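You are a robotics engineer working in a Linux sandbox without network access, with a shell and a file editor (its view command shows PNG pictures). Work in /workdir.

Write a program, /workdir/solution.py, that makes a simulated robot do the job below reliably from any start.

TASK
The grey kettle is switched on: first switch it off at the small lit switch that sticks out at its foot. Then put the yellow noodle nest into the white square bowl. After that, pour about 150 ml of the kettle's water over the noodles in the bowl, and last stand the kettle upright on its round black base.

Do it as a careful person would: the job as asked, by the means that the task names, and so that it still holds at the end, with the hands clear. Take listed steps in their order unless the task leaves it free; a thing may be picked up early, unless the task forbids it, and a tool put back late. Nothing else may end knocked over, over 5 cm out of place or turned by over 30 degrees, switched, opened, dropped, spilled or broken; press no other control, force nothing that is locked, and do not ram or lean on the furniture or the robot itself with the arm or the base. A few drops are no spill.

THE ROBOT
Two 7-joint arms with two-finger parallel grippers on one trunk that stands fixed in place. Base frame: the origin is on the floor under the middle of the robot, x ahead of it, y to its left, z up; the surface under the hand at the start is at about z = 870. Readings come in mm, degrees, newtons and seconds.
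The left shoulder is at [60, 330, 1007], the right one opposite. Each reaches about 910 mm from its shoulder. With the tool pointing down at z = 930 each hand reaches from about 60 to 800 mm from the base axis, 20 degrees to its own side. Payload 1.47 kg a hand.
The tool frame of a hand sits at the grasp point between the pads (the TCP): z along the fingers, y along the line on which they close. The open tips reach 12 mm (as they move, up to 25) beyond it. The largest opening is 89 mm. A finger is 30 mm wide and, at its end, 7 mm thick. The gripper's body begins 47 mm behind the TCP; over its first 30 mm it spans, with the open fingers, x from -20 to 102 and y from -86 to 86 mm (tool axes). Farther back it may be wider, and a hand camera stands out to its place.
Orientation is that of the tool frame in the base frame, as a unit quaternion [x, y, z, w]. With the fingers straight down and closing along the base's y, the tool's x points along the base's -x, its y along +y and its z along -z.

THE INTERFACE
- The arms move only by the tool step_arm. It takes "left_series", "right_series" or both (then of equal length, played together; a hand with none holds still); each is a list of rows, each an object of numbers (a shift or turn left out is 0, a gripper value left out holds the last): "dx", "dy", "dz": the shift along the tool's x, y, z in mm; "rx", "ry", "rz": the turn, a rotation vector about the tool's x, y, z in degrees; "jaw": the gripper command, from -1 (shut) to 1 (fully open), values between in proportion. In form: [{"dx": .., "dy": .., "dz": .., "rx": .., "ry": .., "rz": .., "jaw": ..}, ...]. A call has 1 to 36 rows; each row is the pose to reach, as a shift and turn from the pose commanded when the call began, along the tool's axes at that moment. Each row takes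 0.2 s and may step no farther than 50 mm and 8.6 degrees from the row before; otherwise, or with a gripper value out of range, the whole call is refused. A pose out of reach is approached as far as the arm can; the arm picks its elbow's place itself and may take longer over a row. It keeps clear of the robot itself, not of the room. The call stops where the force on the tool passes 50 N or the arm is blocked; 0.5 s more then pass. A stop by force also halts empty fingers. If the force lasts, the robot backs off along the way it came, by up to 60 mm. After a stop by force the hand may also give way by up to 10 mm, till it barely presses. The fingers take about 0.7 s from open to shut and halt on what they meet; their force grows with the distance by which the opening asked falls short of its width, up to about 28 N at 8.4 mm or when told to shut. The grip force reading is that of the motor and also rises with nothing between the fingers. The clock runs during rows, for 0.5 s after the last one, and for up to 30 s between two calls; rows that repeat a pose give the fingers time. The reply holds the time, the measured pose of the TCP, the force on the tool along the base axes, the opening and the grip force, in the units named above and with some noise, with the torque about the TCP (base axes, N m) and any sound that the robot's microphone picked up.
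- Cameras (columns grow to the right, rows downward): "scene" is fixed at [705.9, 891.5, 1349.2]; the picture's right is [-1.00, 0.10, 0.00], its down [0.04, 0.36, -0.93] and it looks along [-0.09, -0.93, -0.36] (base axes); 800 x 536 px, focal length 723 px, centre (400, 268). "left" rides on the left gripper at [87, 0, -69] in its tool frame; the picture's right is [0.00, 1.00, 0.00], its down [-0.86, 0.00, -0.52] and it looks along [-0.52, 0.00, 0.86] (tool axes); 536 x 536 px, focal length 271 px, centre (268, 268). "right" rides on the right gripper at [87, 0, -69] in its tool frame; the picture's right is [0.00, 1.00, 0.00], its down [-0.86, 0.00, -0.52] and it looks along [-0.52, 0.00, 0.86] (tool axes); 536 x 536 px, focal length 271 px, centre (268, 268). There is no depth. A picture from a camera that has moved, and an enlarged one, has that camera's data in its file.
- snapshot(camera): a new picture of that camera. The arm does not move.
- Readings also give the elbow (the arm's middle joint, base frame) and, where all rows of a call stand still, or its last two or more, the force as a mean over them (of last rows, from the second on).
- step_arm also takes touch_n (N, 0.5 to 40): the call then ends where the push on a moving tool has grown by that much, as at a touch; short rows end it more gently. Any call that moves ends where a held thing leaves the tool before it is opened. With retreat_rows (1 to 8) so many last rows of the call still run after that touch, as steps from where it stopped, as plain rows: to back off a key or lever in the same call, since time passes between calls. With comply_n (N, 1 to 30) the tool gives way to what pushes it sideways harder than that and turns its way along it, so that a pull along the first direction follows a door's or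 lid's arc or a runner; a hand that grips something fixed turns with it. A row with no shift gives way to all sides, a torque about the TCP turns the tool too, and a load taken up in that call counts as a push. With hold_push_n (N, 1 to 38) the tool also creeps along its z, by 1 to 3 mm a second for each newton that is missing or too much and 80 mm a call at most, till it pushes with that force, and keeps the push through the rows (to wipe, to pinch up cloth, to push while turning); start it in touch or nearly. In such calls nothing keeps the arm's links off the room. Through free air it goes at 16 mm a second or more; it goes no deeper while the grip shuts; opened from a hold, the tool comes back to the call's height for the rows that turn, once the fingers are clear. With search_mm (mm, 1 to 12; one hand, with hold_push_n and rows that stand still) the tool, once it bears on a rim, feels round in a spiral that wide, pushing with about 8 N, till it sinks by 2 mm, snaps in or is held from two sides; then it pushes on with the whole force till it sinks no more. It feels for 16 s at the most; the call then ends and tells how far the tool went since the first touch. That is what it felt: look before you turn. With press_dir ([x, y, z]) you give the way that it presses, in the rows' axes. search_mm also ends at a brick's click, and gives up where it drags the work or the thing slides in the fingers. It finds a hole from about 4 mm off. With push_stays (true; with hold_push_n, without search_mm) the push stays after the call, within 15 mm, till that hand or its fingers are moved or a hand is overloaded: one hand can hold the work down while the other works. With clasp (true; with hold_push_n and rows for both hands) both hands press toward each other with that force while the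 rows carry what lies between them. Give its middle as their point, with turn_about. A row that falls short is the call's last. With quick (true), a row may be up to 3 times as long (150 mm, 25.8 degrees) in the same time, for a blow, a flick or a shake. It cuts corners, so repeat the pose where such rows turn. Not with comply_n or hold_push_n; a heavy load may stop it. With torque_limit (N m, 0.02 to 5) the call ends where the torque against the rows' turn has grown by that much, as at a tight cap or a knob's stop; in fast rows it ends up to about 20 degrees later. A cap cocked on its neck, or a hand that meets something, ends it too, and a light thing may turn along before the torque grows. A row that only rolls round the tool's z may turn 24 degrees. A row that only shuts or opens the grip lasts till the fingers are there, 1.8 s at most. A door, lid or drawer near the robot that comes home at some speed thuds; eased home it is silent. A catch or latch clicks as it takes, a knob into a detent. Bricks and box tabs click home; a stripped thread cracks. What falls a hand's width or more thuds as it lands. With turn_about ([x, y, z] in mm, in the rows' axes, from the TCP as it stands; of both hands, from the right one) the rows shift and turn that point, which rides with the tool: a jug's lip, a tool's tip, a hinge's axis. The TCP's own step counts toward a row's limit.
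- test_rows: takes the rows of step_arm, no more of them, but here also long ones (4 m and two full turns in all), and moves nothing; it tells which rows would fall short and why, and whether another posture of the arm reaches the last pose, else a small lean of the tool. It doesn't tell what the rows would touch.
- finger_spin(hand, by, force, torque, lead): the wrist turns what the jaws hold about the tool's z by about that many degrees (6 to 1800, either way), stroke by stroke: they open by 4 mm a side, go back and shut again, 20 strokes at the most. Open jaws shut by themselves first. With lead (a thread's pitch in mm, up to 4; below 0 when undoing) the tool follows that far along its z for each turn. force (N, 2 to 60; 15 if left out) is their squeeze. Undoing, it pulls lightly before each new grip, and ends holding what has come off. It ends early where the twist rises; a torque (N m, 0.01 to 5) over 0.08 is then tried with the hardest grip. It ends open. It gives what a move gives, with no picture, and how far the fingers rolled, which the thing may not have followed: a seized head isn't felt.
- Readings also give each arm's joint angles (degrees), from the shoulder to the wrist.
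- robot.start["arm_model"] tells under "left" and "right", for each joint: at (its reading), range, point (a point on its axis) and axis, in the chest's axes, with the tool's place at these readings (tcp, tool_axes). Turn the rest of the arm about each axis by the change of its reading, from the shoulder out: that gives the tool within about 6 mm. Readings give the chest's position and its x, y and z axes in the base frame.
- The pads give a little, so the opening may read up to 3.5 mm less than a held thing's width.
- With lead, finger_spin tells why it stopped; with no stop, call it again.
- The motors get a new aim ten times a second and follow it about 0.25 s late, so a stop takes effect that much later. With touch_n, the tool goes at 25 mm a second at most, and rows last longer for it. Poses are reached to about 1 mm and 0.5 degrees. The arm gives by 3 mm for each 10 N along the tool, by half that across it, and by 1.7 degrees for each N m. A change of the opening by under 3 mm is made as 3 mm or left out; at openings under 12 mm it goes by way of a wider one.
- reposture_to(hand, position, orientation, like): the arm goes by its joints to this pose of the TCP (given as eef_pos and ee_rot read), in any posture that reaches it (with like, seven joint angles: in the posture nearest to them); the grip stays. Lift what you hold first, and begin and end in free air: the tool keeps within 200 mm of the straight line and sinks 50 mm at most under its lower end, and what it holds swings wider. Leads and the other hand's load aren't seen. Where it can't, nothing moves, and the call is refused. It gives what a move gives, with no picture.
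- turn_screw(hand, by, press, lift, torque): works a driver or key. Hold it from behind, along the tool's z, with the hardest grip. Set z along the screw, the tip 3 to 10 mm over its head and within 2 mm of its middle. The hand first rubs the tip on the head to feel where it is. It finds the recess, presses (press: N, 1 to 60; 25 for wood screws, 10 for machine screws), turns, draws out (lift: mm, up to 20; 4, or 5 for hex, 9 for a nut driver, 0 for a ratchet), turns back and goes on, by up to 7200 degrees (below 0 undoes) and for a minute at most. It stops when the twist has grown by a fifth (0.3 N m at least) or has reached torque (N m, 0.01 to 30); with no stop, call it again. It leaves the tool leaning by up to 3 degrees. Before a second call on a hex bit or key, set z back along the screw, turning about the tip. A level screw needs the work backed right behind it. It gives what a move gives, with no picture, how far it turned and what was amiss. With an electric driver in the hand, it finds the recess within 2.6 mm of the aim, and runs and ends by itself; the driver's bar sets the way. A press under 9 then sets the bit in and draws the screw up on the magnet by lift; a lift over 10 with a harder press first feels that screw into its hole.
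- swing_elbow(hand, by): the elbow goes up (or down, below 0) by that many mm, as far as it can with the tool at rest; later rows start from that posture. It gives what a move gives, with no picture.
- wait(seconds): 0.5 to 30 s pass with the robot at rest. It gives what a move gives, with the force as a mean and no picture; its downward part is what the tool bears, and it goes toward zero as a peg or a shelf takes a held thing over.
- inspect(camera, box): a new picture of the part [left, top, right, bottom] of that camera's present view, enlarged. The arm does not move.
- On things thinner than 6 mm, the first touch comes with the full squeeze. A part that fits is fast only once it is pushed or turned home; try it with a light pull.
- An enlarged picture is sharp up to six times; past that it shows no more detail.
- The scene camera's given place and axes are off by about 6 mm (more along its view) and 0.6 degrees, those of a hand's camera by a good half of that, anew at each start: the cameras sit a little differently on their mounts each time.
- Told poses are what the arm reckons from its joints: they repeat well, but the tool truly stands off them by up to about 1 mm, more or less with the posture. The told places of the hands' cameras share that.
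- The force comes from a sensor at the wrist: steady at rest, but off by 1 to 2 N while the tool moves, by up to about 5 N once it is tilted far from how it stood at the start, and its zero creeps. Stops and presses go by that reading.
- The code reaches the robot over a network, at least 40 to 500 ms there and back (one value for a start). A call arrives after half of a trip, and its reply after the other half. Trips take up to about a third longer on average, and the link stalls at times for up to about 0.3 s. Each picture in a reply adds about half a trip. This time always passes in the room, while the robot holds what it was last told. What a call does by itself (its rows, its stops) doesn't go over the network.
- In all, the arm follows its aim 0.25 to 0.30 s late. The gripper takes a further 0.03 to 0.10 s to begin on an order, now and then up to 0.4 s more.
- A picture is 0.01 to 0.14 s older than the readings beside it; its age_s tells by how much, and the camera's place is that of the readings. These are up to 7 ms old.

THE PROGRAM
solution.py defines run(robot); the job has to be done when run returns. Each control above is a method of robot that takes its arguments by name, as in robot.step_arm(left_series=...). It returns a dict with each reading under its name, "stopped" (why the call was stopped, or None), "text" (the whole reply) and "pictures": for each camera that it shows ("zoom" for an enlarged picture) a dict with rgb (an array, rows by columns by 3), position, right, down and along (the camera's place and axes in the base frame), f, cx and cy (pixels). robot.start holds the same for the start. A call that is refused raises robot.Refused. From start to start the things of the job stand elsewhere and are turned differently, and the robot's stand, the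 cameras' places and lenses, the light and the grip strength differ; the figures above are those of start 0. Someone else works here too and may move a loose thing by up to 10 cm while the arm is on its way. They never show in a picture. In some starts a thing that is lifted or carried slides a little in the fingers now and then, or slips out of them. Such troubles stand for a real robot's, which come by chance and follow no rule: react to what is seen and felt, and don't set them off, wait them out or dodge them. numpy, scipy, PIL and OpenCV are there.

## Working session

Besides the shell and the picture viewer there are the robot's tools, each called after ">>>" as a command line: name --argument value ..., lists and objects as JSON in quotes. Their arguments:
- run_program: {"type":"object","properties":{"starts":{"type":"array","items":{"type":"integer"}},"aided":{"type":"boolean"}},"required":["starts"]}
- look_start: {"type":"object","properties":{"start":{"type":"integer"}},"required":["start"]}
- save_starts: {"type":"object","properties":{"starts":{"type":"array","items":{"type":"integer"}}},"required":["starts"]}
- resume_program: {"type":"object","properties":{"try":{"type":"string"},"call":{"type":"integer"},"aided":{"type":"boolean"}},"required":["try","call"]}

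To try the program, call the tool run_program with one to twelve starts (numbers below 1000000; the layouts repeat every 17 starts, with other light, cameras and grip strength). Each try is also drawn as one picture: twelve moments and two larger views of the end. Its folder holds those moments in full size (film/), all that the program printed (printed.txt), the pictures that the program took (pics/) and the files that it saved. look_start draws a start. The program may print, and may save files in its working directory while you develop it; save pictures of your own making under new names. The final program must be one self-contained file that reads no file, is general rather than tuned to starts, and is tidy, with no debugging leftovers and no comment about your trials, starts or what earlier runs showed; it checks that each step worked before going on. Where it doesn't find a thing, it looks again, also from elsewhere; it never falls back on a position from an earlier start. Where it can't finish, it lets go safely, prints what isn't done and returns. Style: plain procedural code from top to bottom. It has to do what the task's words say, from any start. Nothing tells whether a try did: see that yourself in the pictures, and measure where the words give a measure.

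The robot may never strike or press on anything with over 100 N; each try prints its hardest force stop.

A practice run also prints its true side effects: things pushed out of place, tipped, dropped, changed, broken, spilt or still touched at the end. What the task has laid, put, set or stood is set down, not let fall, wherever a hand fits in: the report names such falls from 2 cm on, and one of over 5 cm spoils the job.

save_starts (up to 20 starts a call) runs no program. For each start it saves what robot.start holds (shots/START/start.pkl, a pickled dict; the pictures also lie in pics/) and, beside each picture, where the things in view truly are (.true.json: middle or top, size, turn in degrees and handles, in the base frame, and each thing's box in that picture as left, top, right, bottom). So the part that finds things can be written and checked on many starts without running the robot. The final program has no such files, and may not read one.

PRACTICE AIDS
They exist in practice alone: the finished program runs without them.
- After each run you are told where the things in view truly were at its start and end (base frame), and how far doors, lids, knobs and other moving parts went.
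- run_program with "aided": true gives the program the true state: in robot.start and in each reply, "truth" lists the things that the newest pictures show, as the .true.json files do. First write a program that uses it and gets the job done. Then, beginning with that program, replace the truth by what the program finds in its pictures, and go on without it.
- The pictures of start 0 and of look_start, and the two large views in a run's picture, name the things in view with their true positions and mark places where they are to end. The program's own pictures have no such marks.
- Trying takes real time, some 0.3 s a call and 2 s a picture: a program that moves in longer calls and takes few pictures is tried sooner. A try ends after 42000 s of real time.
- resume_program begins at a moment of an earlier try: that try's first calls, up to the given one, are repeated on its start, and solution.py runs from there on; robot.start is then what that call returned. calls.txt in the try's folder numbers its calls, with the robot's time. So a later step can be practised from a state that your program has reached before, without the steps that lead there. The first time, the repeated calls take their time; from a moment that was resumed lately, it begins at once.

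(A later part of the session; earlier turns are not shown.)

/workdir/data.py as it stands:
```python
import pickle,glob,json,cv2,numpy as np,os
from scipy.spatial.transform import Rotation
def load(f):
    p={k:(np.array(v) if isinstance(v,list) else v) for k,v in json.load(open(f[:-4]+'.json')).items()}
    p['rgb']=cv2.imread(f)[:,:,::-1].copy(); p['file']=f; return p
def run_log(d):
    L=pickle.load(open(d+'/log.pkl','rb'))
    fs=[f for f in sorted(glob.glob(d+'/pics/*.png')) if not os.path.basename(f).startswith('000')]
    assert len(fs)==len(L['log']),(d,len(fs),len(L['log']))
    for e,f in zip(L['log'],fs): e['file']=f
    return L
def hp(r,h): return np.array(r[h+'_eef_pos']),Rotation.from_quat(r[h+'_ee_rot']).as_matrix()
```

```bash
cd /workdir && ls && cat b.sh && wc -l p*.py dev_*.py vt.py && cat p1_motion.py
```

```text
b.sh
data.py
dev.txt
dev_log.py
dev_truth.py
dims.py
e1.py
e2.py
e3.py
e4.py
e5.py
emu.py
kin.py
lay.py
lib.py
log.pkl
mock.py
mont.py
ortho.py
ov.py
p1_motion.py
p2_shapes.py
p3_vision.py
p4_task.py
pics
runs
scan.py
shots
solution.py
start0
summ.py
t.py
v_core.py
vol.py
vt.py
x1.py
x2.py
x3.py
x4.py
#!/bin/sh
# b.sh truth|dev|final
cd /workdir
case $1 in
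 truth) cat p1_motion.py p2_shapes.py p4_task.py dev_truth.py dev_log.py $2 > solution.py;;
 dev) cat p1_motion.py p2_shapes.py p3_vision.py p4_task.py dev_log.py $2 > solution.py;;
 final) cat p1_motion.py p2_shapes.py p3_vision.py p4_task.py > solution.py;;
esac
python3 -c "import solution"
  270 p1_motion.py
   72 p2_shapes.py
  268 p3_vision.py
  412 p4_task.py
   88 dev_log.py
   63 dev_truth.py
   60 vt.py
 1233 total
"""Switch the kettle off, put the noodle nest into the bowl, pour 150 ml over it, put the kettle back.

Lengths are in mm and angles in degrees, in the robot's base frame unless a comment says otherwise.
A pose is a pair (position, rotation matrix).
"""
import cv2
import numpy as np
from scipy.optimize import least_squares
from scipy.spatial.transform import Rotation

TABLE = 870.0
UP = np.array([0.0, 0.0, 1.0])
SIDE = {"left": 1, "right": -1}
HAND_CAMERA = np.array([87.0, 0.0, -69.0])  # in the tool frame
CAMERA_DIP = 31.2                           # between the camera's axis and the fingers

state = {}  # the robot, its newest readings and what has been found so far


class Failed(Exception):
    """A step of the job cannot be finished."""


# ---------------------------------------------------------------- geometry

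def turn(vector):
    return cv2.Rodrigues(np.radians(np.asarray(vector, float)))[0]


def turn_of(matrix):
    return np.degrees(Rotation.from_matrix(matrix).as_rotvec())


def toward(heading):
    return np.array([np.cos(np.radians(heading)), np.sin(np.radians(heading)), 0.0])


def heading_of(vector):
    return np.degrees(np.arctan2(vector[1], vector[0]))


def at_height(point, z):
    return np.array([point[0], point[1], z], float)


def apart(a, b):
    """Horizontal distance."""
    return float(np.hypot(a[0] - b[0], a[1] - b[1]))


def tool_axes(heading, pitch, roll=0.0):
    """Fingers along heading, pitch below the horizon; the camera is on top at roll 0."""
    return turn(UP * heading) @ turn([0, 90 + pitch, 0]) @ turn(UP * (180 + roll))


def compose(a, b):
    return a[0] + a[1] @ b[0], a[1] @ b[1]


def inverse(a):
    return -a[1].T @ a[0], a[1].T


def shifted(pose, shift):
    return pose[0] + shift, pose[1]


def between(a, b, share):
    return a[0] + (b[0] - a[0]) * share, a[1] @ turn(turn_of(a[1].T @ b[1]) * share)


# ---------------------------------------------------------------- arm model

def shoulder(hand):
    return np.array(state["model"][hand]["point"][0]) + state["chest"]


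def forward(hand, joints):
    """Tool pose, Jacobian and joint places for these joint angles."""
    model = state["model"][hand]
    link, places, axes = (state["chest"], np.eye(3)), [], []
    for point, axis, angle, zero in zip(model["point"], model["axis"], joints, model["at"]):
        point, axis = np.array(point), np.array(axis)
        places.append(link[0] + link[1] @ point)
        axes.append(link[1] @ axis)
        spin = turn(axis * (angle - zero))
        link = compose(link, (point - spin @ point, spin))
    tool = compose(link, (np.array(model["tcp"]), np.array(model["tool_axes"]).T))
    jacobian = np.r_[np.cross(axes, tool[0] - np.array(places)).T / 300, np.array(axes).T]
    return tool, jacobian, np.array(places)


def predict(hand, joints, path):
    """Follow the path with the least joint motion, as the arm does.

    Gives the last joint angles, or None if the arm is stretched out, nears a joint's end or comes low.
    """
    limits = np.array(state["model"][hand]["range"])
    joints = np.array(joints, float)
    for goal in path:
        begin = forward(hand, joints)[0]
        count = int(np.linalg.norm(goal[0] - begin[0]) / 30 + np.linalg.norm(turn_of(begin[1].T @ goal[1])) / 5) + 1
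        for step in range(1, count + 1):
            aim = between(begin, goal, step / count)
            for _ in range(20):
                tool, jacobian, places = forward(hand, joints)
                error = np.r_[(aim[0] - tool[0]) / 300, np.radians(turn_of(aim[1] @ tool[1].T))]
                if np.abs(error).max() < 1e-3:
                    break
                joints += np.degrees(jacobian.T @ np.linalg.solve(jacobian @ jacobian.T + 3e-4 * np.eye(6), error))
            if np.abs(error).max() > 5e-3 or places[3, 2] < TABLE + 190 or places[4, 2] < TABLE + 130:
                return None
        if np.any(joints < limits[:, 0] + 5) or np.any(joints > limits[:, 1] - 5) or joints[3] < 30:
            return None
    return joints


def posture(hand, path):
    """Joint angles at the path's first pose, elbow up and wrist hardly twisted, from which the arm can follow it."""
    limits = np.array(state["model"][hand]["range"]) + np.outer([10, 10, 10, 8, 10, 10, 30], [1, -1])
    place, axes = path[0]
    swing = -SIDE[hand] * heading_of(place - axes[:, 2] * 200 - shoulder(hand))
    plain = np.array([swing, 15, 0, 105, 0, 45, 0], float)
    care = np.array([0.02, 0.001, 0.04, 0.001, 0.03, 0.001, 0.001])

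    def error(joints):
        tool = forward(hand, joints)[0]
        return np.r_[tool[0] - place, 4 * turn_of(tool[1] @ axes.T), care * (joints - plain)]

    found = []
    for spin in (0, -130, 130):
        first = np.clip(plain + spin * np.eye(7)[6], limits[:, 0] + 1, limits[:, 1] - 1)
        fit = least_squares(error, first, bounds=limits.T, xtol=1e-4, max_nfev=40)
        if np.linalg.norm(fit.fun[:6]) < 1 and predict(hand, fit.x, path) is not None:
            found.append((fit.cost, fit.x))
    return min(found, key=lambda item: item[0])[1] if found else None


# ---------------------------------------------------------------- moving

def call(name, **arguments):
    reply = getattr(state["robot"], name)(**arguments)
    if "left_eef_pos" in reply:
        state["readings"] = reply
    return reply


def reading(hand, name):
    return state["readings"][f"{hand}_{name}"]


def hand_pose(hand):
    return np.array(reading(hand, "eef_pos"), float), Rotation.from_quat(reading(hand, "ee_rot")).as_matrix()


def follow(hand, path, gap=None, **options):
    """Play one row for each pose of the path; tells whether the arm got through without a stop."""
    for first in range(0, len(path), 36):
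        back, rows = inverse(hand_pose(hand)), []
        for pose in path[first:first + 36]:
            shift, spin = compose(back, pose)
            rows.append(dict(zip(("dx", "dy", "dz", "rx", "ry", "rz"), map(float, np.r_[shift, turn_of(spin)]))))
            if gap is not None:
                rows[-1]["jaw"] = float(np.clip(gap / 44.5 - 1, -1, 1))
        if call("step_arm", **{f"{hand}_series": rows}, **options)["stopped"]:
            return False
    return True


def glide(begin, goals, mm, degrees, ease=True):
    """Poses from begin through the goals, on average mm and degrees apart, with a soft start and end."""
    poses = [begin] + list(goals)
    rows = [max(np.linalg.norm(b[0] - a[0]) / mm, np.linalg.norm(turn_of(a[1].T @ b[1])) / degrees, 1e-6)
            for a, b in zip(poses, poses[1:])]
    marks = np.r_[0, np.cumsum(rows)]
    shares = np.linspace(0, 1, int(np.ceil(marks[-1] - 0.01)) + 1)[1:]
    if ease:
        shares = shares * shares * (3 - 2 * shares)
    legs = np.interp(shares * marks[-1], marks, np.arange(len(poses)))
    return [between(poses[min(int(leg), len(rows) - 1)], poses[min(int(leg), len(rows) - 1) + 1],
                    leg - min(int(leg), len(rows) - 1)) for leg in legs]


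def move(hand, *goals, mm=25, degrees=5):
    """Go through these poses in free air."""
    here = hand_pose(hand)
    if all(np.linalg.norm(goal[0] - here[0]) < 1.5 and np.linalg.norm(turn_of(here[1].T @ goal[1])) < 1 for goal in goals):
        return
    if not follow(hand, glide(here, goals, mm, degrees)):
        raise Failed(f"the {hand} arm was stopped on its way")


def settle(hand, goal):
    """Take out what is left between the hand and its goal."""
    follow(hand, glide(hand_pose(hand), [goal], 10, 3) + [goal])


def feel(hand, goal, mm, newtons):
    """Creep to the goal; tells whether the hand touched something before it got there."""
    return not follow(hand, glide(hand_pose(hand), [goal], mm, 3, ease=False), touch_n=newtons)


def set_gap(hand, gap):
    follow(hand, [hand_pose(hand)] * 4, gap)
    return reading(hand, "finger_gap")


def aloft(hand, pose):
    """The pose raised into the free air over the counter, and drawn in if it is far out."""
    rise, line = max(0, TABLE + 240 - pose[0][2]), pose[0] - shoulder(hand)
    return shifted(pose, UP * rise - toward(heading_of(line)) * rise * np.interp(np.hypot(*line[:2]), [400, 600], [0, 0.5]))


def swing(hand, pose, joints):
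    reply = call("reposture_to", hand=hand, position=pose[0].tolist(), like=joints.tolist(),
                 orientation=Rotation.from_matrix(pose[1]).as_quat().tolist())
    if reply["stopped"]:
        raise Failed(f"the {hand} arm was stopped on its way")


def swing_is_free(hand, joints):
    """Whether the hand stays high and off the kettle while the joints turn evenly to these angles."""
    for between_joints in np.linspace(reading(hand, "joint angles"), joints, 12)[1:-1]:
        hull = placed(forward(hand, between_joints)[0], hand_hull(89))
        if hull[:, 2].min() < RIM + 60 or "kettle" in state and off_kettle(hull, state["kettle"]) < 25:
            return False
    return True


def resting_pose(hand):
    return np.array([400, 370 * SIDE[hand], TABLE + 300]), tool_axes(-5 * SIDE[hand], 65)


def park(hand):
    """Out of the other arm's way, high up on the hand's own side."""
    here, rest = hand_pose(hand), resting_pose(hand)
    if apart(here[0], rest[0]) > 20:
        joints = posture(hand, [rest])
        move(hand, aloft(hand, here))
        if not swing_is_free(hand, joints):
            move(hand, (at_height(here[0] + (rest[0] - here[0]) / 3, TABLE + 330), here[1]))
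        swing(hand, rest, joints)


def travel(hand, pose, *then):
    """Go to the pose from above, in a posture fit for the poses after it; tells whether there is one."""
    above = aloft(hand, pose)
    joints = posture(hand, [above, pose, *then])
    if joints is None:
        return False
    move(hand, aloft(hand, hand_pose(hand)))
    if not swing_is_free(hand, joints):
        park(hand)
    swing(hand, above, joints)
    move(hand, pose)
    return True


def camera_pose(place, target, roll):
    """The tool pose that puts the hand's camera at place, looking at target."""
    line = np.asarray(target, float) - place
    dip = np.degrees(np.arctan2(-line[2], np.hypot(line[0], line[1])))
    axes = tool_axes(heading_of(line), dip + (CAMERA_DIP if roll else -CAMERA_DIP), roll)
    return place - axes @ HAND_CAMERA, axes


def weigh(hand, seconds):
    """The downward force on the hand at rest, in newtons."""
    return -call("wait", seconds=seconds)[f"{hand}_mean force"][2]
```

```bash
cd /workdir && cat p2_shapes.py p3_vision.py
```

```text
# ---------------------------------------------------------------- shapes
# A thing's frame has its origin under its middle; the kettle's x points to its handle.

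RIM = TABLE + 69
BOWL_HALF, BOWL_CORNER = 58.0, 25.0
NEST_WIDTH, NEST_HEIGHT = 64.0, 28.0
SEAT = TABLE + 16                      # the kettle's foot on its base
BASE_RADIUS, BASE_TOP = 89.5, TABLE + 23
LIP = np.array([-79.0, 0.0, 194.0])
SWITCH_HEADING, GAUGE_HEADING = -60.0, -101.0
LAMP = toward(SWITCH_HEADING) * 105 + UP * 18
HANDLE, HANDLE_SLANT = np.array([124.0, -2.0, 128.0]), 3.0


def placed(pose, points):
    return pose[0] + np.asarray(points, float) @ pose[1].T


def circle(radius, z, count=24):
    angles = np.linspace(0, 2 * np.pi, count, endpoint=False)
    return np.c_[radius * np.cos(angles), radius * np.sin(angles), np.full(count, z)]


def body_radius(z):
    return np.interp(z, [18, 195], [78, 60])


def block(xs, ys, zs):
    return np.stack(np.meshgrid(*(np.linspace(*span, 5) for span in (xs, ys, zs))), -1).reshape(-1, 3)


def kettle_hull():
    rings = [circle(body_radius(z), z) for z in np.linspace(0, 195, 14)]
    return np.vstack(rings + [block((-79, -62), (-10, 10), (170, 195)), block((110, 140), (-12, 12), (25, 190))])


def finger_hull(gap):
    finger = np.vstack([block((-16, 16), (0, 14), (-25, 27 - gap / 8)), block((-14, 14), (0, 30), (-45, -25)),
                        block((-8, 8), (15, 47), (-75, -42))]) + [0, gap / 2, 0]
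    return np.vstack([finger, finger * [1, -1, 1]])


def hand_hull(gap):
    body = [block((-22, 32), (-50, 50), (-85, -47)), block((-36, 36), (-50, 50), (-150, -110)),
            block((-54, -32), (-18, 18), (-119, -81)), block((-40, 40), (-40, 40), (-250, -150))]
    return np.vstack([finger_hull(gap), block((77, 105), (-15, 15), (-98, -68)), *body])


def off_upright(beside, above):
    """Least distance to an upright solid, from the points' distances beside and above it."""
    return float(np.hypot(np.maximum(beside, 0), np.maximum(above, 0)).min())


def off_bowl(points, bowl):
    local = np.abs(placed(inverse(bowl), points)[:, :2]) - (BOWL_HALF - BOWL_CORNER)
    return off_upright(np.linalg.norm(np.maximum(local, 0), axis=1) - BOWL_CORNER, points[:, 2] - RIM)


def off_base(points, base):
    return off_upright(np.linalg.norm((points - base[0])[:, :2], axis=1) - BASE_RADIUS, points[:, 2] - BASE_TOP)


def off_kettle(points, kettle):
    local = placed(inverse(kettle), points)
    return min(off_upright(np.hypot(local[:, 0], local[:, 1]) - body_radius(local[:, 2]), local[:, 2] - 230),
               off_upright(np.hypot(local[:, 0] - np.clip(local[:, 0], 0, 127), local[:, 1]) - 12, local[:, 2] - 190))


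def tilt_of(pose):
    return float(np.degrees(np.arccos(np.clip(pose[1][2, 2], -1, 1))))


# ---------------------------------------------------------------- pictures

def project(picture, points):
    line = np.asarray(points, float) - picture["position"]
    depth = np.maximum(line @ picture["along"], 1.0)
    return np.stack([picture["cx"] - 0.5 + picture["f"] * (line @ picture["right"]) / depth,
                     picture["cy"] - 0.5 + picture["f"] * (line @ picture["down"]) / depth], -1)


def sample(image, pixels):
    """The image's values at a table of pixels, and 0 outside it."""
    pixels = np.clip(pixels, -9, 9999).astype(np.float32)
    return cv2.remap(image, pixels[..., 0], pixels[..., 1], cv2.INTER_LINEAR)


def covered(picture, points):
    """A mask of the pixels behind the convex hull of the points."""
    hull = cv2.convexHull(np.clip(project(picture, points), -9999, 9999).astype(np.int32))
    return cv2.fillConvexPoly(np.zeros_like(picture["open"]), hull, 1)


def camera_data(raw, camera):
    """Where a picture's camera truly is, as far as its mount has been measured."""
    picture = {name: np.array(raw[name], float) for name in ("position", "right", "down", "along", "f", "cx", "cy")}
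    if camera in state["mount"]:
        tool = hand_pose(camera)
        shift, spin = compose(compose(tool, state["mount"][camera]), inverse(tool))
        picture.update({name: spin @ picture[name] for name in ("right", "down", "along")},
                       position=shift + spin @ picture["position"])
    return picture


def prepared(raw, camera):
    """The picture with its brightness, its yellow parts and a mask of what the camera's own hand does not hide."""
    picture = camera_data(raw, camera)
    picture["rgb"] = np.asarray(raw["rgb"], np.float32)
    picture["light"] = np.log(picture["rgb"].mean(axis=2) + 12)
    red, green, blue = cv2.split(cv2.GaussianBlur(picture["rgb"], (0, 0), 1))
    picture["yellow"] = np.float32((green - blue > 0.25 * red + 4) & (red > green) & (green > 0.65 * red))
    picture["open"] = np.pad(np.ones(np.subtract(red.shape, 6), np.float32), 3)
    if camera in SIDE:
        gap = reading(camera, "finger_gap")
        finger = [block((-17, 17), (-2, 13), (-45, 26 - gap / 8)), block((-14, 17), (0, 26), (-45, -20)),
                  block((-10, 14), (15, 50), (-70, -46))]
        for part in [(part + [0, gap / 2, 0]) * [1, side, 1] for part in finger for side in (1, -1)] + [
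                block((-24, 34), (-62, 62), (-75, -46))]:
            picture["open"] *= 1 - covered(picture, placed(hand_pose(camera), part))
    return picture


def view(camera):
    return prepared(call("snapshot", camera=camera)["pictures"][camera], camera)


def close_view(hand, points):
    """An enlarged picture of the part of the hand camera's view that holds the points."""
    eye, axes = compose(hand_pose(hand), (HAND_CAMERA, turn([0, -CAMERA_DIP, 0])))
    pixels = project(dict(position=eye, right=axes[:, 1], down=-axes[:, 0], along=axes[:, 2], f=271, cx=268, cy=268), points)
    box = np.r_[np.clip(pixels.min(axis=0) - 15, 0, 496), np.clip(pixels.max(axis=0) + 15, 40, 536)]
    return prepared(call("inspect", camera=hand, box=box.astype(int).tolist())["pictures"]["zoom"], hand)


# ---------------------------------------------------------------- outlines
# An outline is a table of points on a thing's edges, in the thing's frame, as seen from eye. A row holds
# the place, the edge's direction, the direction to its darker side, and how sure it is that this side is darker.

def edge(points, dark, sure=1.0):
    along = np.gradient(points, axis=0)
    return np.c_[points, along / np.linalg.norm(along, axis=1, keepdims=True),
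                 np.broadcast_to(dark, points.shape), np.full(len(points), sure)]


def straight(begin, end, count, dark, sure=1.0):
    return edge(np.linspace(begin, end, count), dark, sure)


def moved_outline(pose, outline):
    return np.c_[placed(pose, outline[:, :3]), outline[:, 3:6] @ pose[1].T, outline[:, 6:9] @ pose[1].T, outline[:, 9]]


def finger_outline(eye):
    """The wide open fingers, in the tool frame."""
    edges = [((11, 44.4, 12), (-8, 44.4, 12), 1), ((-15, 44.4, 5), (-15, 44.4, -18), 1),
             ((15, 51.4, 9), (15, 51.4, 1), -1), ((15, 52.8, -5), (15, 52.8, -19), -1)]
    return np.vstack([straight(np.multiply(begin, [1, side, 1]), np.multiply(end, [1, side, 1]), 12, [0, side * out, 0])
                      for side in (1, -1) for begin, end, out in edges])


def bowl_outline(eye):
    out = circle(1, 0, 80)
    return edge(out * BOWL_HALF / np.linalg.norm(out, 4.8, axis=1, keepdims=True) + UP * 67.5, out, 0.4)


def disc_outline(eye, radius, low, high):
    """A dark disc: the far half of its top and the near half of its foot."""
    out = circle(1, 0, 72)
    near = out @ eye > radius
    return np.vstack([edge(out * radius + UP * high, -out)[~near], edge(out * radius + UP * low, -out)[near]])


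def base_outline(eye):
    return disc_outline(eye, BASE_RADIUS, 1, 21.7)


def nest_outline(eye):
    return disc_outline(eye, NEST_WIDTH / 2 - 1.5, 4, NEST_HEIGHT - 5)


def on_body(heading, z, across=0.0):
    return toward(heading) * body_radius(z) + toward(heading + 90) * across + UP * z


def body_outline(eye, marks=True):
    """The kettle's flanks, the black band at its foot, its lid's edge and the gauge on its side."""
    parts = [edge(circle(78, 18, 72), -UP), edge(circle(59.7, 197, 72), UP)]
    for side in (1, -1):
        flank = heading_of(eye) + side * np.degrees(np.arccos(min(1, (80 - eye[2] / 10) / np.hypot(eye[0], eye[1]))))
        parts.append(straight(on_body(flank, 35), on_body(flank, 175), 20, -toward(flank), 0))
        if marks:
            parts.append(straight(on_body(GAUGE_HEADING, 40, 12 * side), on_body(GAUGE_HEADING, 140, 12 * side), 14,
                                  -side * toward(GAUGE_HEADING + 90)))
    parts = np.vstack(parts)
    facing = np.sum(parts[:, :2] * (eye - parts[:, :3])[:, :2], axis=1) / np.linalg.norm(eye - parts[:, :3], axis=1)
    return parts[(parts[:, 9] == 0) | (facing > 15)]


def kettle_outline(eye):
    """The body, and what it does not hide of the handle and the switch."""
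    parts = []
    for begin, end, radius, count in (([72, 0, 178.5], [98, 0, 178.5], 11, 6), ([122, 0, 145], [125.8, 0, 65], 11, 18),
                                      ([88, 0, 38], [104, 0, 38], 8, 4)):
        across = np.cross(np.subtract(end, begin), np.subtract(begin, eye))
        across *= radius / np.linalg.norm(across)
        parts += [straight(begin + out, end + out, count, -out / radius) for out in (across, -across)]
    for side in (1, -1):
        parts.append(moved_outline((np.zeros(3), turn(UP * SWITCH_HEADING)),
                                   straight([101, 12.5 * side, 19], [120, 12.5 * side, 16], 6, [0, -side, 0])))
    parts = np.vstack(parts)
    rays = parts[:, None, :3] + (eye - parts[:, None, :3]) * np.linspace(0, 0.6, 25)[:, None]
    behind = (np.hypot(rays[..., 0], rays[..., 1]) < body_radius(rays[..., 2]) + 3) & (rays[..., 2] < 215)
    return np.vstack([body_outline(eye), parts[~behind.any(axis=1)]])


# ---------------------------------------------------------------- matching outlines

def drawn(picture, outline, shifts=0.0):
    """The outline's pixels, and at each the edge's normal toward its lighter side."""
    pixels, ahead, darker = (project(picture, shifts + outline[:, :3] + step) for step in (0, outline[:, 3:6], outline[:, 6:9]))
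    normals = (ahead - pixels)[..., ::-1] * [1, -1]
    return pixels, normals * (np.sign(np.sum(normals * (pixels - darker), axis=-1)) / (np.linalg.norm(normals, axis=-1) + 1e-9))[..., None]


def outline_at(picture, outline_of, pose):
    return moved_outline(pose, outline_of(placed(inverse(pose), picture["position"])))


def search(picture, outline_of, centre, radius, headings):
    """The few upright poses around centre at which the outline best follows the picture's edges."""
    blur = max(0.8, 1.5 * picture["f"] / np.linalg.norm(centre - picture["position"]))
    slope = np.dstack(np.gradient(cv2.GaussianBlur(picture["light"], (0, 0), blur))[::-1]) * blur
    slope = np.dstack([slope / (np.linalg.norm(slope, axis=2, keepdims=True) + 0.02), np.ones_like(picture["open"])])
    slope = np.float32(slope * picture["open"][..., None])
    steps = np.arange(-radius, radius + 1, 4 if radius < 300 else 5)
    shifts = np.stack(np.meshgrid(steps, steps, [0]), -1).reshape(-1, 1, 3)
    shifts = shifts[np.linalg.norm(shifts[:, 0], axis=1) <= radius]
    scores = []
    for heading in headings:
        outline = outline_at(picture, outline_of, (centre, turn(UP * heading)))[::2]
        pixels, normals = drawn(picture, outline, shifts)
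        there = sample(slope, pixels)
        rise, sure = np.sum(there[..., :2] * normals, axis=-1), outline[:, 9] / 2
        merit = sure * rise + (1 - sure) * (2 * rise ** 2 - np.sum(there[..., :2] ** 2, axis=-1))
        scores.append(merit.sum(axis=1) / np.sqrt(there[..., 2].sum(axis=1) + 10))
    scores, poses = np.array(scores), []
    for _ in range(3):
        row, column = np.unravel_index(scores.argmax(), scores.shape)
        poses.append((centre + shifts[column, 0], turn(UP * headings[row])))
        scores[:, np.linalg.norm(shifts[:, 0] - shifts[column, 0], axis=1) < 12] = -np.inf
    return poses


def edges_near(picture, outline, reach):
    """For each visible point of the outline: its place, the best edge pixel within reach, the normal, and if there is one."""
    pixels, normals = drawn(picture, outline)
    offsets = np.arange(-reach - 1, reach + 1.1, 0.5)
    lines = pixels[:, None] + normals[:, None] * offsets[:, None]
    profiles = np.array([sample(picture["light"], lines + normals[:, None, ::-1] * [step, -step]) for step in (-2, 0, 2)])
    rises = profiles[..., 4:] - profiles[..., :-4]
    strength = np.maximum(rises.mean(axis=0), -rises.mean(axis=0) * (1 - outline[:, 9:]))
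    peaks = ((strength > 0.035 + 0.08 * outline[:, 9:] ** 2) & (strength > 1.2 * np.ptp(rises, axis=0)))[:, 1:-1]
    peaks &= (strength[:, 1:-1] >= strength[:, :-2]) & (strength[:, 1:-1] > strength[:, 2:])
    best = (peaks * np.sqrt(np.abs(strength[:, 1:-1])) * np.exp(-(offsets[3:-3] / reach) ** 2)).argmax(axis=1)
    before, at, after = (np.take_along_axis(strength, best[:, None] + step, 1)[:, 0] for step in (0, 1, 2))
    shift = offsets[3 + best] + np.clip(0.25 * (after - before) / np.maximum(2 * at - before - after, 1e-6), -0.25, 0.25)
    seen = sample(picture["open"], lines[:, [2, len(offsets) // 2, -3]]).min(axis=1) > 0.99
    return outline[seen, :3], (pixels + normals * shift[:, None])[seen], normals[seen], peaks.any(axis=1)[seen]


def fit(picture, outline_of, pose, slack, reaches=(8, 5, 3, 2)):
    """Move the pose, by about slack along and about its own axes, till the outline lies on the picture's edges.

    Gives the pose, the share of the outline that is in view, and the share of that which lies on an edge.
    """
    slack = np.array(slack, float)
    change, free = np.zeros(6), np.flatnonzero(slack)

    def moved(change):
        return compose(pose, (change[:3], turn(change[3:])))

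    def misses(change):
        return np.sum((project(picture, placed(moved(change), points)) - targets) * normals, axis=1)

    for reach in reaches:
        outline = outline_at(picture, outline_of, moved(change))
        points, targets, normals, found = edges_near(picture, outline, reach)
        if found.sum() < 8:
            return pose, 0.0, 0.0
        points = placed(inverse(moved(change)), points)
        for _ in range(4):
            miss = misses(change)
            slopes = np.array([misses(change + 0.1 * np.eye(6)[k]) - miss for k in free]) / 0.1
            weights = found / (1 + (miss / (0.3 * reach)) ** 2) ** 2
            change[free] -= np.linalg.solve((slopes * weights) @ slopes.T + np.diag(4 / slack[free] ** 2),
                                            slopes @ (weights * miss) + 4 * change[free] / slack[free] ** 2)
    tolerance = max(1.0, 0.8 * picture["f"] / np.linalg.norm(placed(moved(change), points[0]) - picture["position"]))
    return moved(change), len(found) / len(outline), float(np.mean(found & (np.abs(misses(change)) < tolerance)))


# ---------------------------------------------------------------- finding the things

def upright(pose, z):
    return at_height(pose[0], z), turn(UP * heading_of(pose[1][:, 0]))


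def without(picture, mask):
    return dict(picture, open=picture["open"] * (1 - cv2.dilate(mask, np.ones((7, 7), np.uint8))))


def locate_kettle(picture, centre, radius):
    starts = search(picture, lambda eye: body_outline(eye, marks=False), at_height(centre, SEAT), radius, [0])
    starts = [fit(picture, lambda eye: body_outline(eye, marks=False), start, [10, 10, 4, 0, 0, 0])[0] for start in starts]
    starts = [search(picture, kettle_outline, start[0], 0, range(0, 360, 3))[0] for start in starts]
    return [fit(picture, kettle_outline, start, [10, 10, 4, 1, 1, 5]) for start in starts]


def locate_bowl(picture, centre, radius):
    picture = without(picture, picture["yellow"])
    return [fit(picture, bowl_outline, start, [10, 10, 1, 0, 0, 8])
            for start in search(picture, bowl_outline, at_height(centre, TABLE), radius, range(0, 90, 9))]


def locate_base(picture, centre, radius):
    return [fit(picture, base_outline, start, [10, 10, 0, 0, 0, 0])
            for start in search(picture, base_outline, at_height(centre, TABLE), radius, [0])]


def locate_nest(picture, centre, radius):
    picture = dict(picture, light=-cv2.GaussianBlur(picture["yellow"], (0, 0), 1))
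    found = []
    for start in search(picture, nest_outline, at_height(centre, TABLE), radius, [0]):
        pose, seen, _ = fit(picture, nest_outline, start, [10, 10, 2, 0, 0, 0], (12, 8, 8))
        inner, outer = (covered(picture, placed(pose, np.vstack([circle(r, 8), circle(r, 20)]))) * picture["open"]
                        for r in (27, 45))
        filled = np.sum(inner * picture["yellow"]) / (inner.sum() + 1)
        found.append((pose, seen, filled * min(1, 1.8 * inner.sum() / (np.sum(outer * picture["yellow"]) + 1))))
    return found
```

```bash
cd /workdir && cat p4_task.py
```

```text
# ---------------------------------------------------------------- into the bowl

LEANS = (0, 8, 16, 24)  # of a hand that points down, where it would not reach upright


def over(point, z, heading, lean):
    return at_height(point, z), tool_axes(heading, 90 - lean)


def wrapped(angle):
    return (angle + 180) % 360 - 180


def plan_entry(hand, lean):
    """A heading that puts the fingers into two corners of the bowl, or None."""
    bowl = state["bowl"]
    outward = heading_of(bowl[0] - shoulder(hand))
    corners = heading_of(bowl[1][:, 0]) + 45 + 90 * np.arange(4)
    for heading in sorted(corners, key=lambda heading: abs(wrapped(heading - outward)))[:3]:
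        high, low = (over(bowl[0], z, heading, lean) for z in (RIM + 95, TABLE + 33))
        if (off_kettle(placed(low, hand_hull(66)), state["kettle"]) > 15
                and posture(hand, [aloft(hand, high), high, low]) is not None):
            return heading
    return None


def enter_bowl(hand, lean):
    """Lower the fingers, with what they hold, into the bowl; tells whether they got there with it."""
    width = reading(hand, "finger_gap")
    for _ in range(5):
        heading = plan_entry(hand, lean)
        if heading is None:
            return False
        high, low = (over(state["bowl"][0], z, heading, lean) for z in (RIM + 95, TABLE + 33))
        if not carry(hand, high, low) or reading(hand, "finger_gap") < width - 1.5:
            return False
        if not stands_still("bowl", hand):
            continue
        if not follow(hand, glide(hand_pose(hand), [over(state["bowl"][0], RIM + 42, heading, lean)], 12, 5)):
            return False
        if not stands_still("bowl", hand):
            continue
        settle(hand, over(state["bowl"][0], RIM + 34, heading, lean))
        feel(hand, over(state["bowl"][0], TABLE + 35, heading, lean), 4, 3)
        if hand_pose(hand)[0][2] < TABLE + 48:
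            return True
        leave_bowl(hand)
        find("bowl", hand)
    raise Failed("the fingers do not get into the bowl")


def leave_bowl(hand):
    here = hand_pose(hand)
    follow(hand, glide(here, [(at_height(here[0], RIM + 95), here[1])], 12, 5))


def carry(hand, goal, *then):
    """Go to a goal above the things on the counter; tells whether nothing was lost on the way."""
    if (apart(hand_pose(hand)[0], goal[0]) < 120
            and predict(hand, reading(hand, "joint angles"), [goal, *then]) is not None):
        return follow(hand, glide(hand_pose(hand), [shifted(hand_pose(hand), UP * 10), goal], 15, 5))
    try:
        return travel(hand, goal, *then)
    except Failed:
        return False


# ---------------------------------------------------------------- the switch

SWITCH_GAP, SWITCH_PITCH, SWITCH_TRAVEL = 42, 43, 11


def pinch_pose(turned=0.0):
    """The fingers on both sides of the switch's paddle, turned with it about its pivot and twisted a little ahead."""
    pivot, spin = np.array([-73.0, 0.0, 22.0]), turn([0, turned, 0])
    grip = (pivot + spin @ (np.array([-113.0, 0.0, 12.0]) - pivot),
            tool_axes(0, SWITCH_PITCH + turned + min(3, 0.75 * turned)))
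    return compose(compose(state["kettle"], (np.zeros(3), turn(UP * (SWITCH_HEADING + 180)))), backed(grip, 11))


def backed(pose, mm):
    return pose[0] - pose[1][:, 2] * mm, pose[1]


def room_at_switch(bowl):
    return off_bowl(np.vstack([placed(backed(pinch_pose(), mm), hand_hull(SWITCH_GAP)) for mm in (0, 10, 20)]), bowl)


def way_from_switch():
    """The shortest shift of the bowl that leaves room for the hand at the switch."""
    behind = heading_of(state["kettle"][1][:, 0]) + SWITCH_HEADING
    shifts = (toward(behind + side) * mm for mm in range(0, 300, 4) for side in (0, -25, 25, -50))
    return next(shift for shift in shifts if room_at_switch(shifted(state["bowl"], shift)) > 14)


def slide_bowl(way):
    """Slide the bowl by way() with the fingers in two of its corners; gives how far it went."""
    hand, play = "right", 5
    lean = next((lean for lean in LEANS if plan_entry(hand, lean) is not None), None)
    if lean is None:
        raise Failed("the hand cannot reach into the bowl")
    set_gap(hand, 66)
    if not enter_bowl(hand, lean):
        return np.zeros(3)
    before, shift, inside = state["bowl"][0], way(), shifted(hand_pose(hand), UP * 3)
    push = shift + toward(heading_of(shift)) * play * np.any(shift)
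    follow(hand, glide(inside, [shifted(inside, push), shifted(inside, shift)], 4, 3), touch_n=10)
    leave_bowl(hand)
    state["bowl"] = shifted(state["bowl"], shift)
    find("bowl", hand)
    return state["bowl"][0] - before


def flip_switch(hand):
    """Pinch the paddle and twist it up; lifting it alone would tip the kettle."""
    wide = shifted(backed(pinch_pose(), 115), UP * 40)
    if not travel(hand, wide, pinch_pose(), pinch_pose(SWITCH_TRAVEL)):
        raise Failed("the switch is out of reach")
    set_gap(hand, SWITCH_GAP)
    if not stands_still("kettle", hand) or not stands_still("bowl", hand) or room_at_switch(state["bowl"]) < 5:
        return
    move(hand, backed(pinch_pose(), 60))
    if stands_still("kettle", hand):
        move(hand, backed(pinch_pose(), 50), mm=10)
        if not feel(hand, pinch_pose(), 5, 4) and set_gap(hand, 0) > 20:
            offset = compose(hand_pose(hand), inverse(pinch_pose()))
            follow(hand, [compose(offset, pinch_pose(turned)) for turned in np.linspace(1, SWITCH_TRAVEL, 10)])
        set_gap(hand, SWITCH_GAP)
    move(hand, backed(hand_pose(hand), 50), wide, mm=15)


def switch_off():
    slid = np.zeros(3)
    for _ in range(8):
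        overlook("right", "kettle")
        if not lamp_is_lit("right"):
            break
        if room_at_switch(state["bowl"]) < 7:
            slid += slide_bowl(way_from_switch)
        else:
            flip_switch("right")
    else:
        raise Failed("the kettle's lamp stays lit")
    for _ in range(3):
        if np.linalg.norm(slid) > 10:
            slid += slide_bowl(lambda: -slid)


# ---------------------------------------------------------------- the nest

def plan_pick(tried):
    """The hand, heading and lean with which the nest can be both taken and set into the bowl."""
    nest = state["nest"][0]
    for lean in LEANS:
        for hand in ("left", "right"):
            if plan_entry(hand, lean) is None:
                continue
            outward = heading_of(nest - shoulder(hand))
            for heading in sorted(outward + np.array([0, 30, -30, 60, -60, 90, -90]),
                                  key=lambda heading: crowding(nest, heading) + sum(
                                      abs(wrapped(2 * (heading - old))) < 50 for old in tried)):
                high, low = (over(nest, TABLE + height, heading, lean) for height in (140, 28))
                if posture(hand, [aloft(hand, high), high, low]) is not None:
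                    return hand, heading, lean
    raise Failed("no hand reaches both the nest and the bowl")


def pick_nest(hand, heading, lean):
    """Tells whether the nest is in the hand."""
    park("right" if hand == "left" else "left")
    if not travel(hand, *(over(state["nest"][0], TABLE + height, heading, lean) for height in (140, 28))):
        raise Failed("the nest is out of reach")
    set_gap(hand, 82)
    for height in (140, 70):
        move(hand, over(state["nest"][0], TABLE + height, heading, lean))
        if not stands_still("nest", hand):
            return False
    move(hand, over(state["nest"][0], TABLE + 58, heading, lean), mm=10)
    blocked = feel(hand, over(state["nest"][0], TABLE + 28, heading, lean), 5, 5)
    held = False
    for gap in () if blocked else range(59, 20, -6):
        held = set_gap(hand, gap) > gap + 1.5
        if held:
            break
    width = reading(hand, "finger_gap")
    if not held:
        set_gap(hand, 82)
    return (follow(hand, glide(hand_pose(hand), [over(hand_pose(hand)[0], RIM + 95, heading, lean)], 12, 5))
            and held and reading(hand, "finger_gap") > width - 2.5)


def nest_is_in_bowl():
    return apart(state["nest"][0], state["bowl"][0]) < 30


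def nest_into_bowl():
    tried = []
    for _ in range(8):
        hand, heading, lean = plan_pick(tried)
        if pick_nest(hand, heading, lean):
            if enter_bowl(hand, lean):
                set_gap(hand, reading(hand, "finger_gap") + 6)
                leave_bowl(hand)
        elif hand_pose(hand)[0][2] > RIM + 90:
            tried.append(heading)
        set_gap(hand, 82)
        find("bowl", hand)
        find("nest", hand)
        if nest_is_in_bowl():
            return
    raise Failed("the nest could not be brought into the bowl")


# ---------------------------------------------------------------- the kettle

AMOUNT = 150.0     # ml
DRY_TILT = 50.0    # no water runs yet; the kettle is weighed here


def hand_for(kettle):
    return compose(kettle, inverse(state["held"]))


def move_kettle(*goals, mm=10, degrees=2):
    """Take the held kettle through these poses; the arm's sag is taken out at the end."""
    move("right", *(hand_for(goal) for goal in goals), mm=mm, degrees=degrees)
    settle("right", hand_for(goals[-1]))


def watch():
    """Put the left hand's camera where it sees both the bowl and the base, out of the kettle's way."""
    middle = (state["bowl"][0] + state["base"][0]) / 2
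    for heading in (110, 125, 140):
        if travel("left", camera_pose(at_height(middle + toward(heading) * 330, TABLE + 330),
                                        at_height(middle, TABLE + 150), 180)):
            return
    raise Failed("the left hand cannot watch the kettle")


def handle_pose(pitch, back=0.0, up=0.0):
    """The hand at the handle from the side, one finger inside its loop."""
    return compose(state["kettle"], (HANDLE + [0, -back, up], turn([0, -HANDLE_SLANT, 0]) @ tool_axes(90, pitch)))


def face_handle(hand):
    """Swing in front of the handle; gives the steepest pitch at which the arm reaches it."""
    for pitch in (40, 33, 26):
        if travel(hand, handle_pose(pitch, 150, 50), handle_pose(pitch, 70), handle_pose(pitch, -3, 30)):
            return pitch
    raise Failed("the kettle's handle is out of reach")


def take_kettle():
    hand = "right"
    for _ in range(4):
        overlook(hand, "kettle")
        state["base"] = at_height(state["kettle"][0], TABLE), np.eye(3)
        watch()
        find("base", "left")
        pitch = face_handle(hand)
        set_gap(hand, 46)
        if not stands_still("kettle", hand):
            continue
        move(hand, handle_pose(pitch, 70))
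        if not stands_still("kettle", hand):
            continue
        grip = handle_pose(pitch)
        move(hand, handle_pose(pitch, 45), mm=10)
        feel(hand, grip, 5, 8)
        if np.linalg.norm(hand_pose(hand)[0] - grip[0]) < 6 and 17 < set_gap(hand, 0) < 32:
            state["held"] = compose(inverse(hand_pose(hand)), state["kettle"])
            move_kettle(shifted(state["kettle"], UP * 28), mm=4)
            if weigh(hand, 1) < 5:
                raise Failed("the kettle did not come up with the hand")
            return
        leave_handle()
    raise Failed("the kettle's handle could not be gripped")


def leave_handle():
    set_gap("right", 46)
    state.pop("held", None)
    here = hand_pose("right")
    back = -toward(heading_of(here[1][:, 2]))
    move("right", shifted(here, back * 70), shifted(here, back * 150 + UP * 50), mm=12)


def pouring_pose(heading, tilt):
    """The kettle with its lip over the bowl, as low as it can be at this tilt."""
    axes = turn(UP * heading) @ turn([0, -tilt, 0])
    margin = 15 + max(0, 60 - tilt) / 2
    for z in np.arange(RIM + 15, RIM + 300):
        pose = at_height(state["bowl"][0] + toward(heading) * 15, z) - axes @ LIP, axes
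        hull = placed(pose, kettle_hull())
        if min(off_bowl(hull, state["bowl"]), off_base(hull, state["base"]), hull[:, 2].min() - TABLE - 15) > margin:
            return pose


def plan_pour():
    """A heading of the handle at which the arm can do the whole tilt."""
    for offset in (0, -10, 10, -20, 20, -30):
        heading = heading_of(state["bowl"][0] - shoulder("right")) - 110 + offset
        path = [hand_for(pouring_pose(heading, tilt)) for tilt in range(0, 91, 15)]
        path.insert(0, hand_for(raised(kettle_now())))
        if predict("right", reading("right", "joint angles"), path) is not None:
            return heading
    raise Failed("the arm cannot tilt the kettle over the bowl")


def tilt_kettle(heading, begin, end, degrees=2):
    count = int(abs(end - begin) / 5) + 2
    move_kettle(*(pouring_pose(heading, tilt) for tilt in np.linspace(begin, end, count)[1:]), degrees=degrees)


def kettle_now():
    return compose(hand_pose("right"), state["held"])


def raised(kettle):
    """The kettle higher than the bowl's rim, and a little nearer to the arm so that it reaches."""
    rise = max(0, RIM + 20 - kettle[0][2])
    return shifted(kettle, UP * rise - toward(heading_of(kettle[0] - shoulder("right"))) * rise * 0.4)


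def bring_over_bowl():
    """Tilt the kettle over the bowl, short of pouring; gives the heading of its handle."""
    for _ in range(5):
        heading = plan_pour()
        upright = pouring_pose(heading, 0)
        move_kettle(raised(kettle_now()), upright)
        check_grip()
        if not stands_still("bowl", "left"):
            continue
        tilt_kettle(heading, 0, DRY_TILT)
        check_grip()
        bowl = state["bowl"]
        if stands_still("bowl", "left"):
            move_kettle(pouring_pose(heading, DRY_TILT))
            return heading
        bowl, state["bowl"] = state["bowl"], bowl
        move_kettle(*(shifted(pouring_pose(heading, tilt), UP * 60) for tilt in (DRY_TILT, DRY_TILT / 2, 0)))
        state["bowl"] = bowl
    raise Failed("the bowl does not stay in its place")


def pour():
    heading = bring_over_bowl()
    full = weigh("right", 4)
    poured, tilt = 0.0, DRY_TILT
    for _ in range(4):
        tilt = run_water(heading, tilt, AMOUNT - poured)
        poured = (full - weigh("right", 4)) * 1000 / 9.81
        dlog("DEV poured", poured, tilt)
        if poured > AMOUNT - 15:
            break
    tilt_kettle(heading, DRY_TILT, 0)
    if poured < AMOUNT - 30:
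        raise Failed(f"only {poured:.0f} ml came out")


def run_water(heading, reached, wanted):
    """Tilt on from the tilt reached before till about the wanted ml have left; gives the new tilt reached."""
    tilt = max(DRY_TILT, reached - 6)
    if tilt > DRY_TILT:
        tilt_kettle(heading, DRY_TILT, tilt)
    before, gone = weigh("right", 2), 0.0
    while gone < wanted - 12 and tilt < 95:
        step = 2 if gone < 20 and wanted > 100 else 1 if wanted - gone > 40 or tilt < reached else 0.5
        follow("right", [hand_for(pouring_pose(heading, tilt + step))] * 3)
        tilt += step
        gone = (before - weigh("right", 1.5)) * 1000 / 9.81
        dlog("DEV", tilt, round(tilt_of(kettle_now()), 1), round(gone))
    tilt_kettle(heading, tilt, DRY_TILT, degrees=3)
    return tilt


def return_kettle():
    heading = heading_of(state["kettle"][1][:, 0])
    for _ in range(4):
        find("base", "left")
        seat = at_height(state["base"][0], SEAT), turn(UP * heading)
        move_kettle(raised(shifted(seat, UP * 28)), shifted(seat, UP * 28))
        check_grip()
        if not stands_still("base", "left"):
            continue
        seat = at_height(state["base"][0], SEAT), turn(UP * heading)
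        move_kettle(shifted(seat, UP * 14), mm=5)
        feel("right", hand_for(shifted(seat, -UP * 8)), 2, 9)
        leave_handle()
        find("kettle", "right")
        return
    raise Failed("the base does not stay in its place")


# ---------------------------------------------------------------- the job

def run(robot):
    state.update(robot=robot, readings=robot.start, model=robot.start["arm_model"],
                 chest=np.array(robot.start["chest position"]))
    steps = [("find the things", survey), ("switch the kettle off", switch_off),
             ("put the nest into the bowl", nest_into_bowl), ("lift the kettle", take_kettle),
             ("pour the water", pour), ("stand the kettle on its base", return_kettle)]
    for number, (_, step) in enumerate(steps):
        try:
            step()
        except (Failed, robot.Refused) as trouble:
            print(f"Stopped: {trouble}. Not done: {', '.join(name for name, _ in steps[number:])}.")
            break
    park("left")
    park("right")
```

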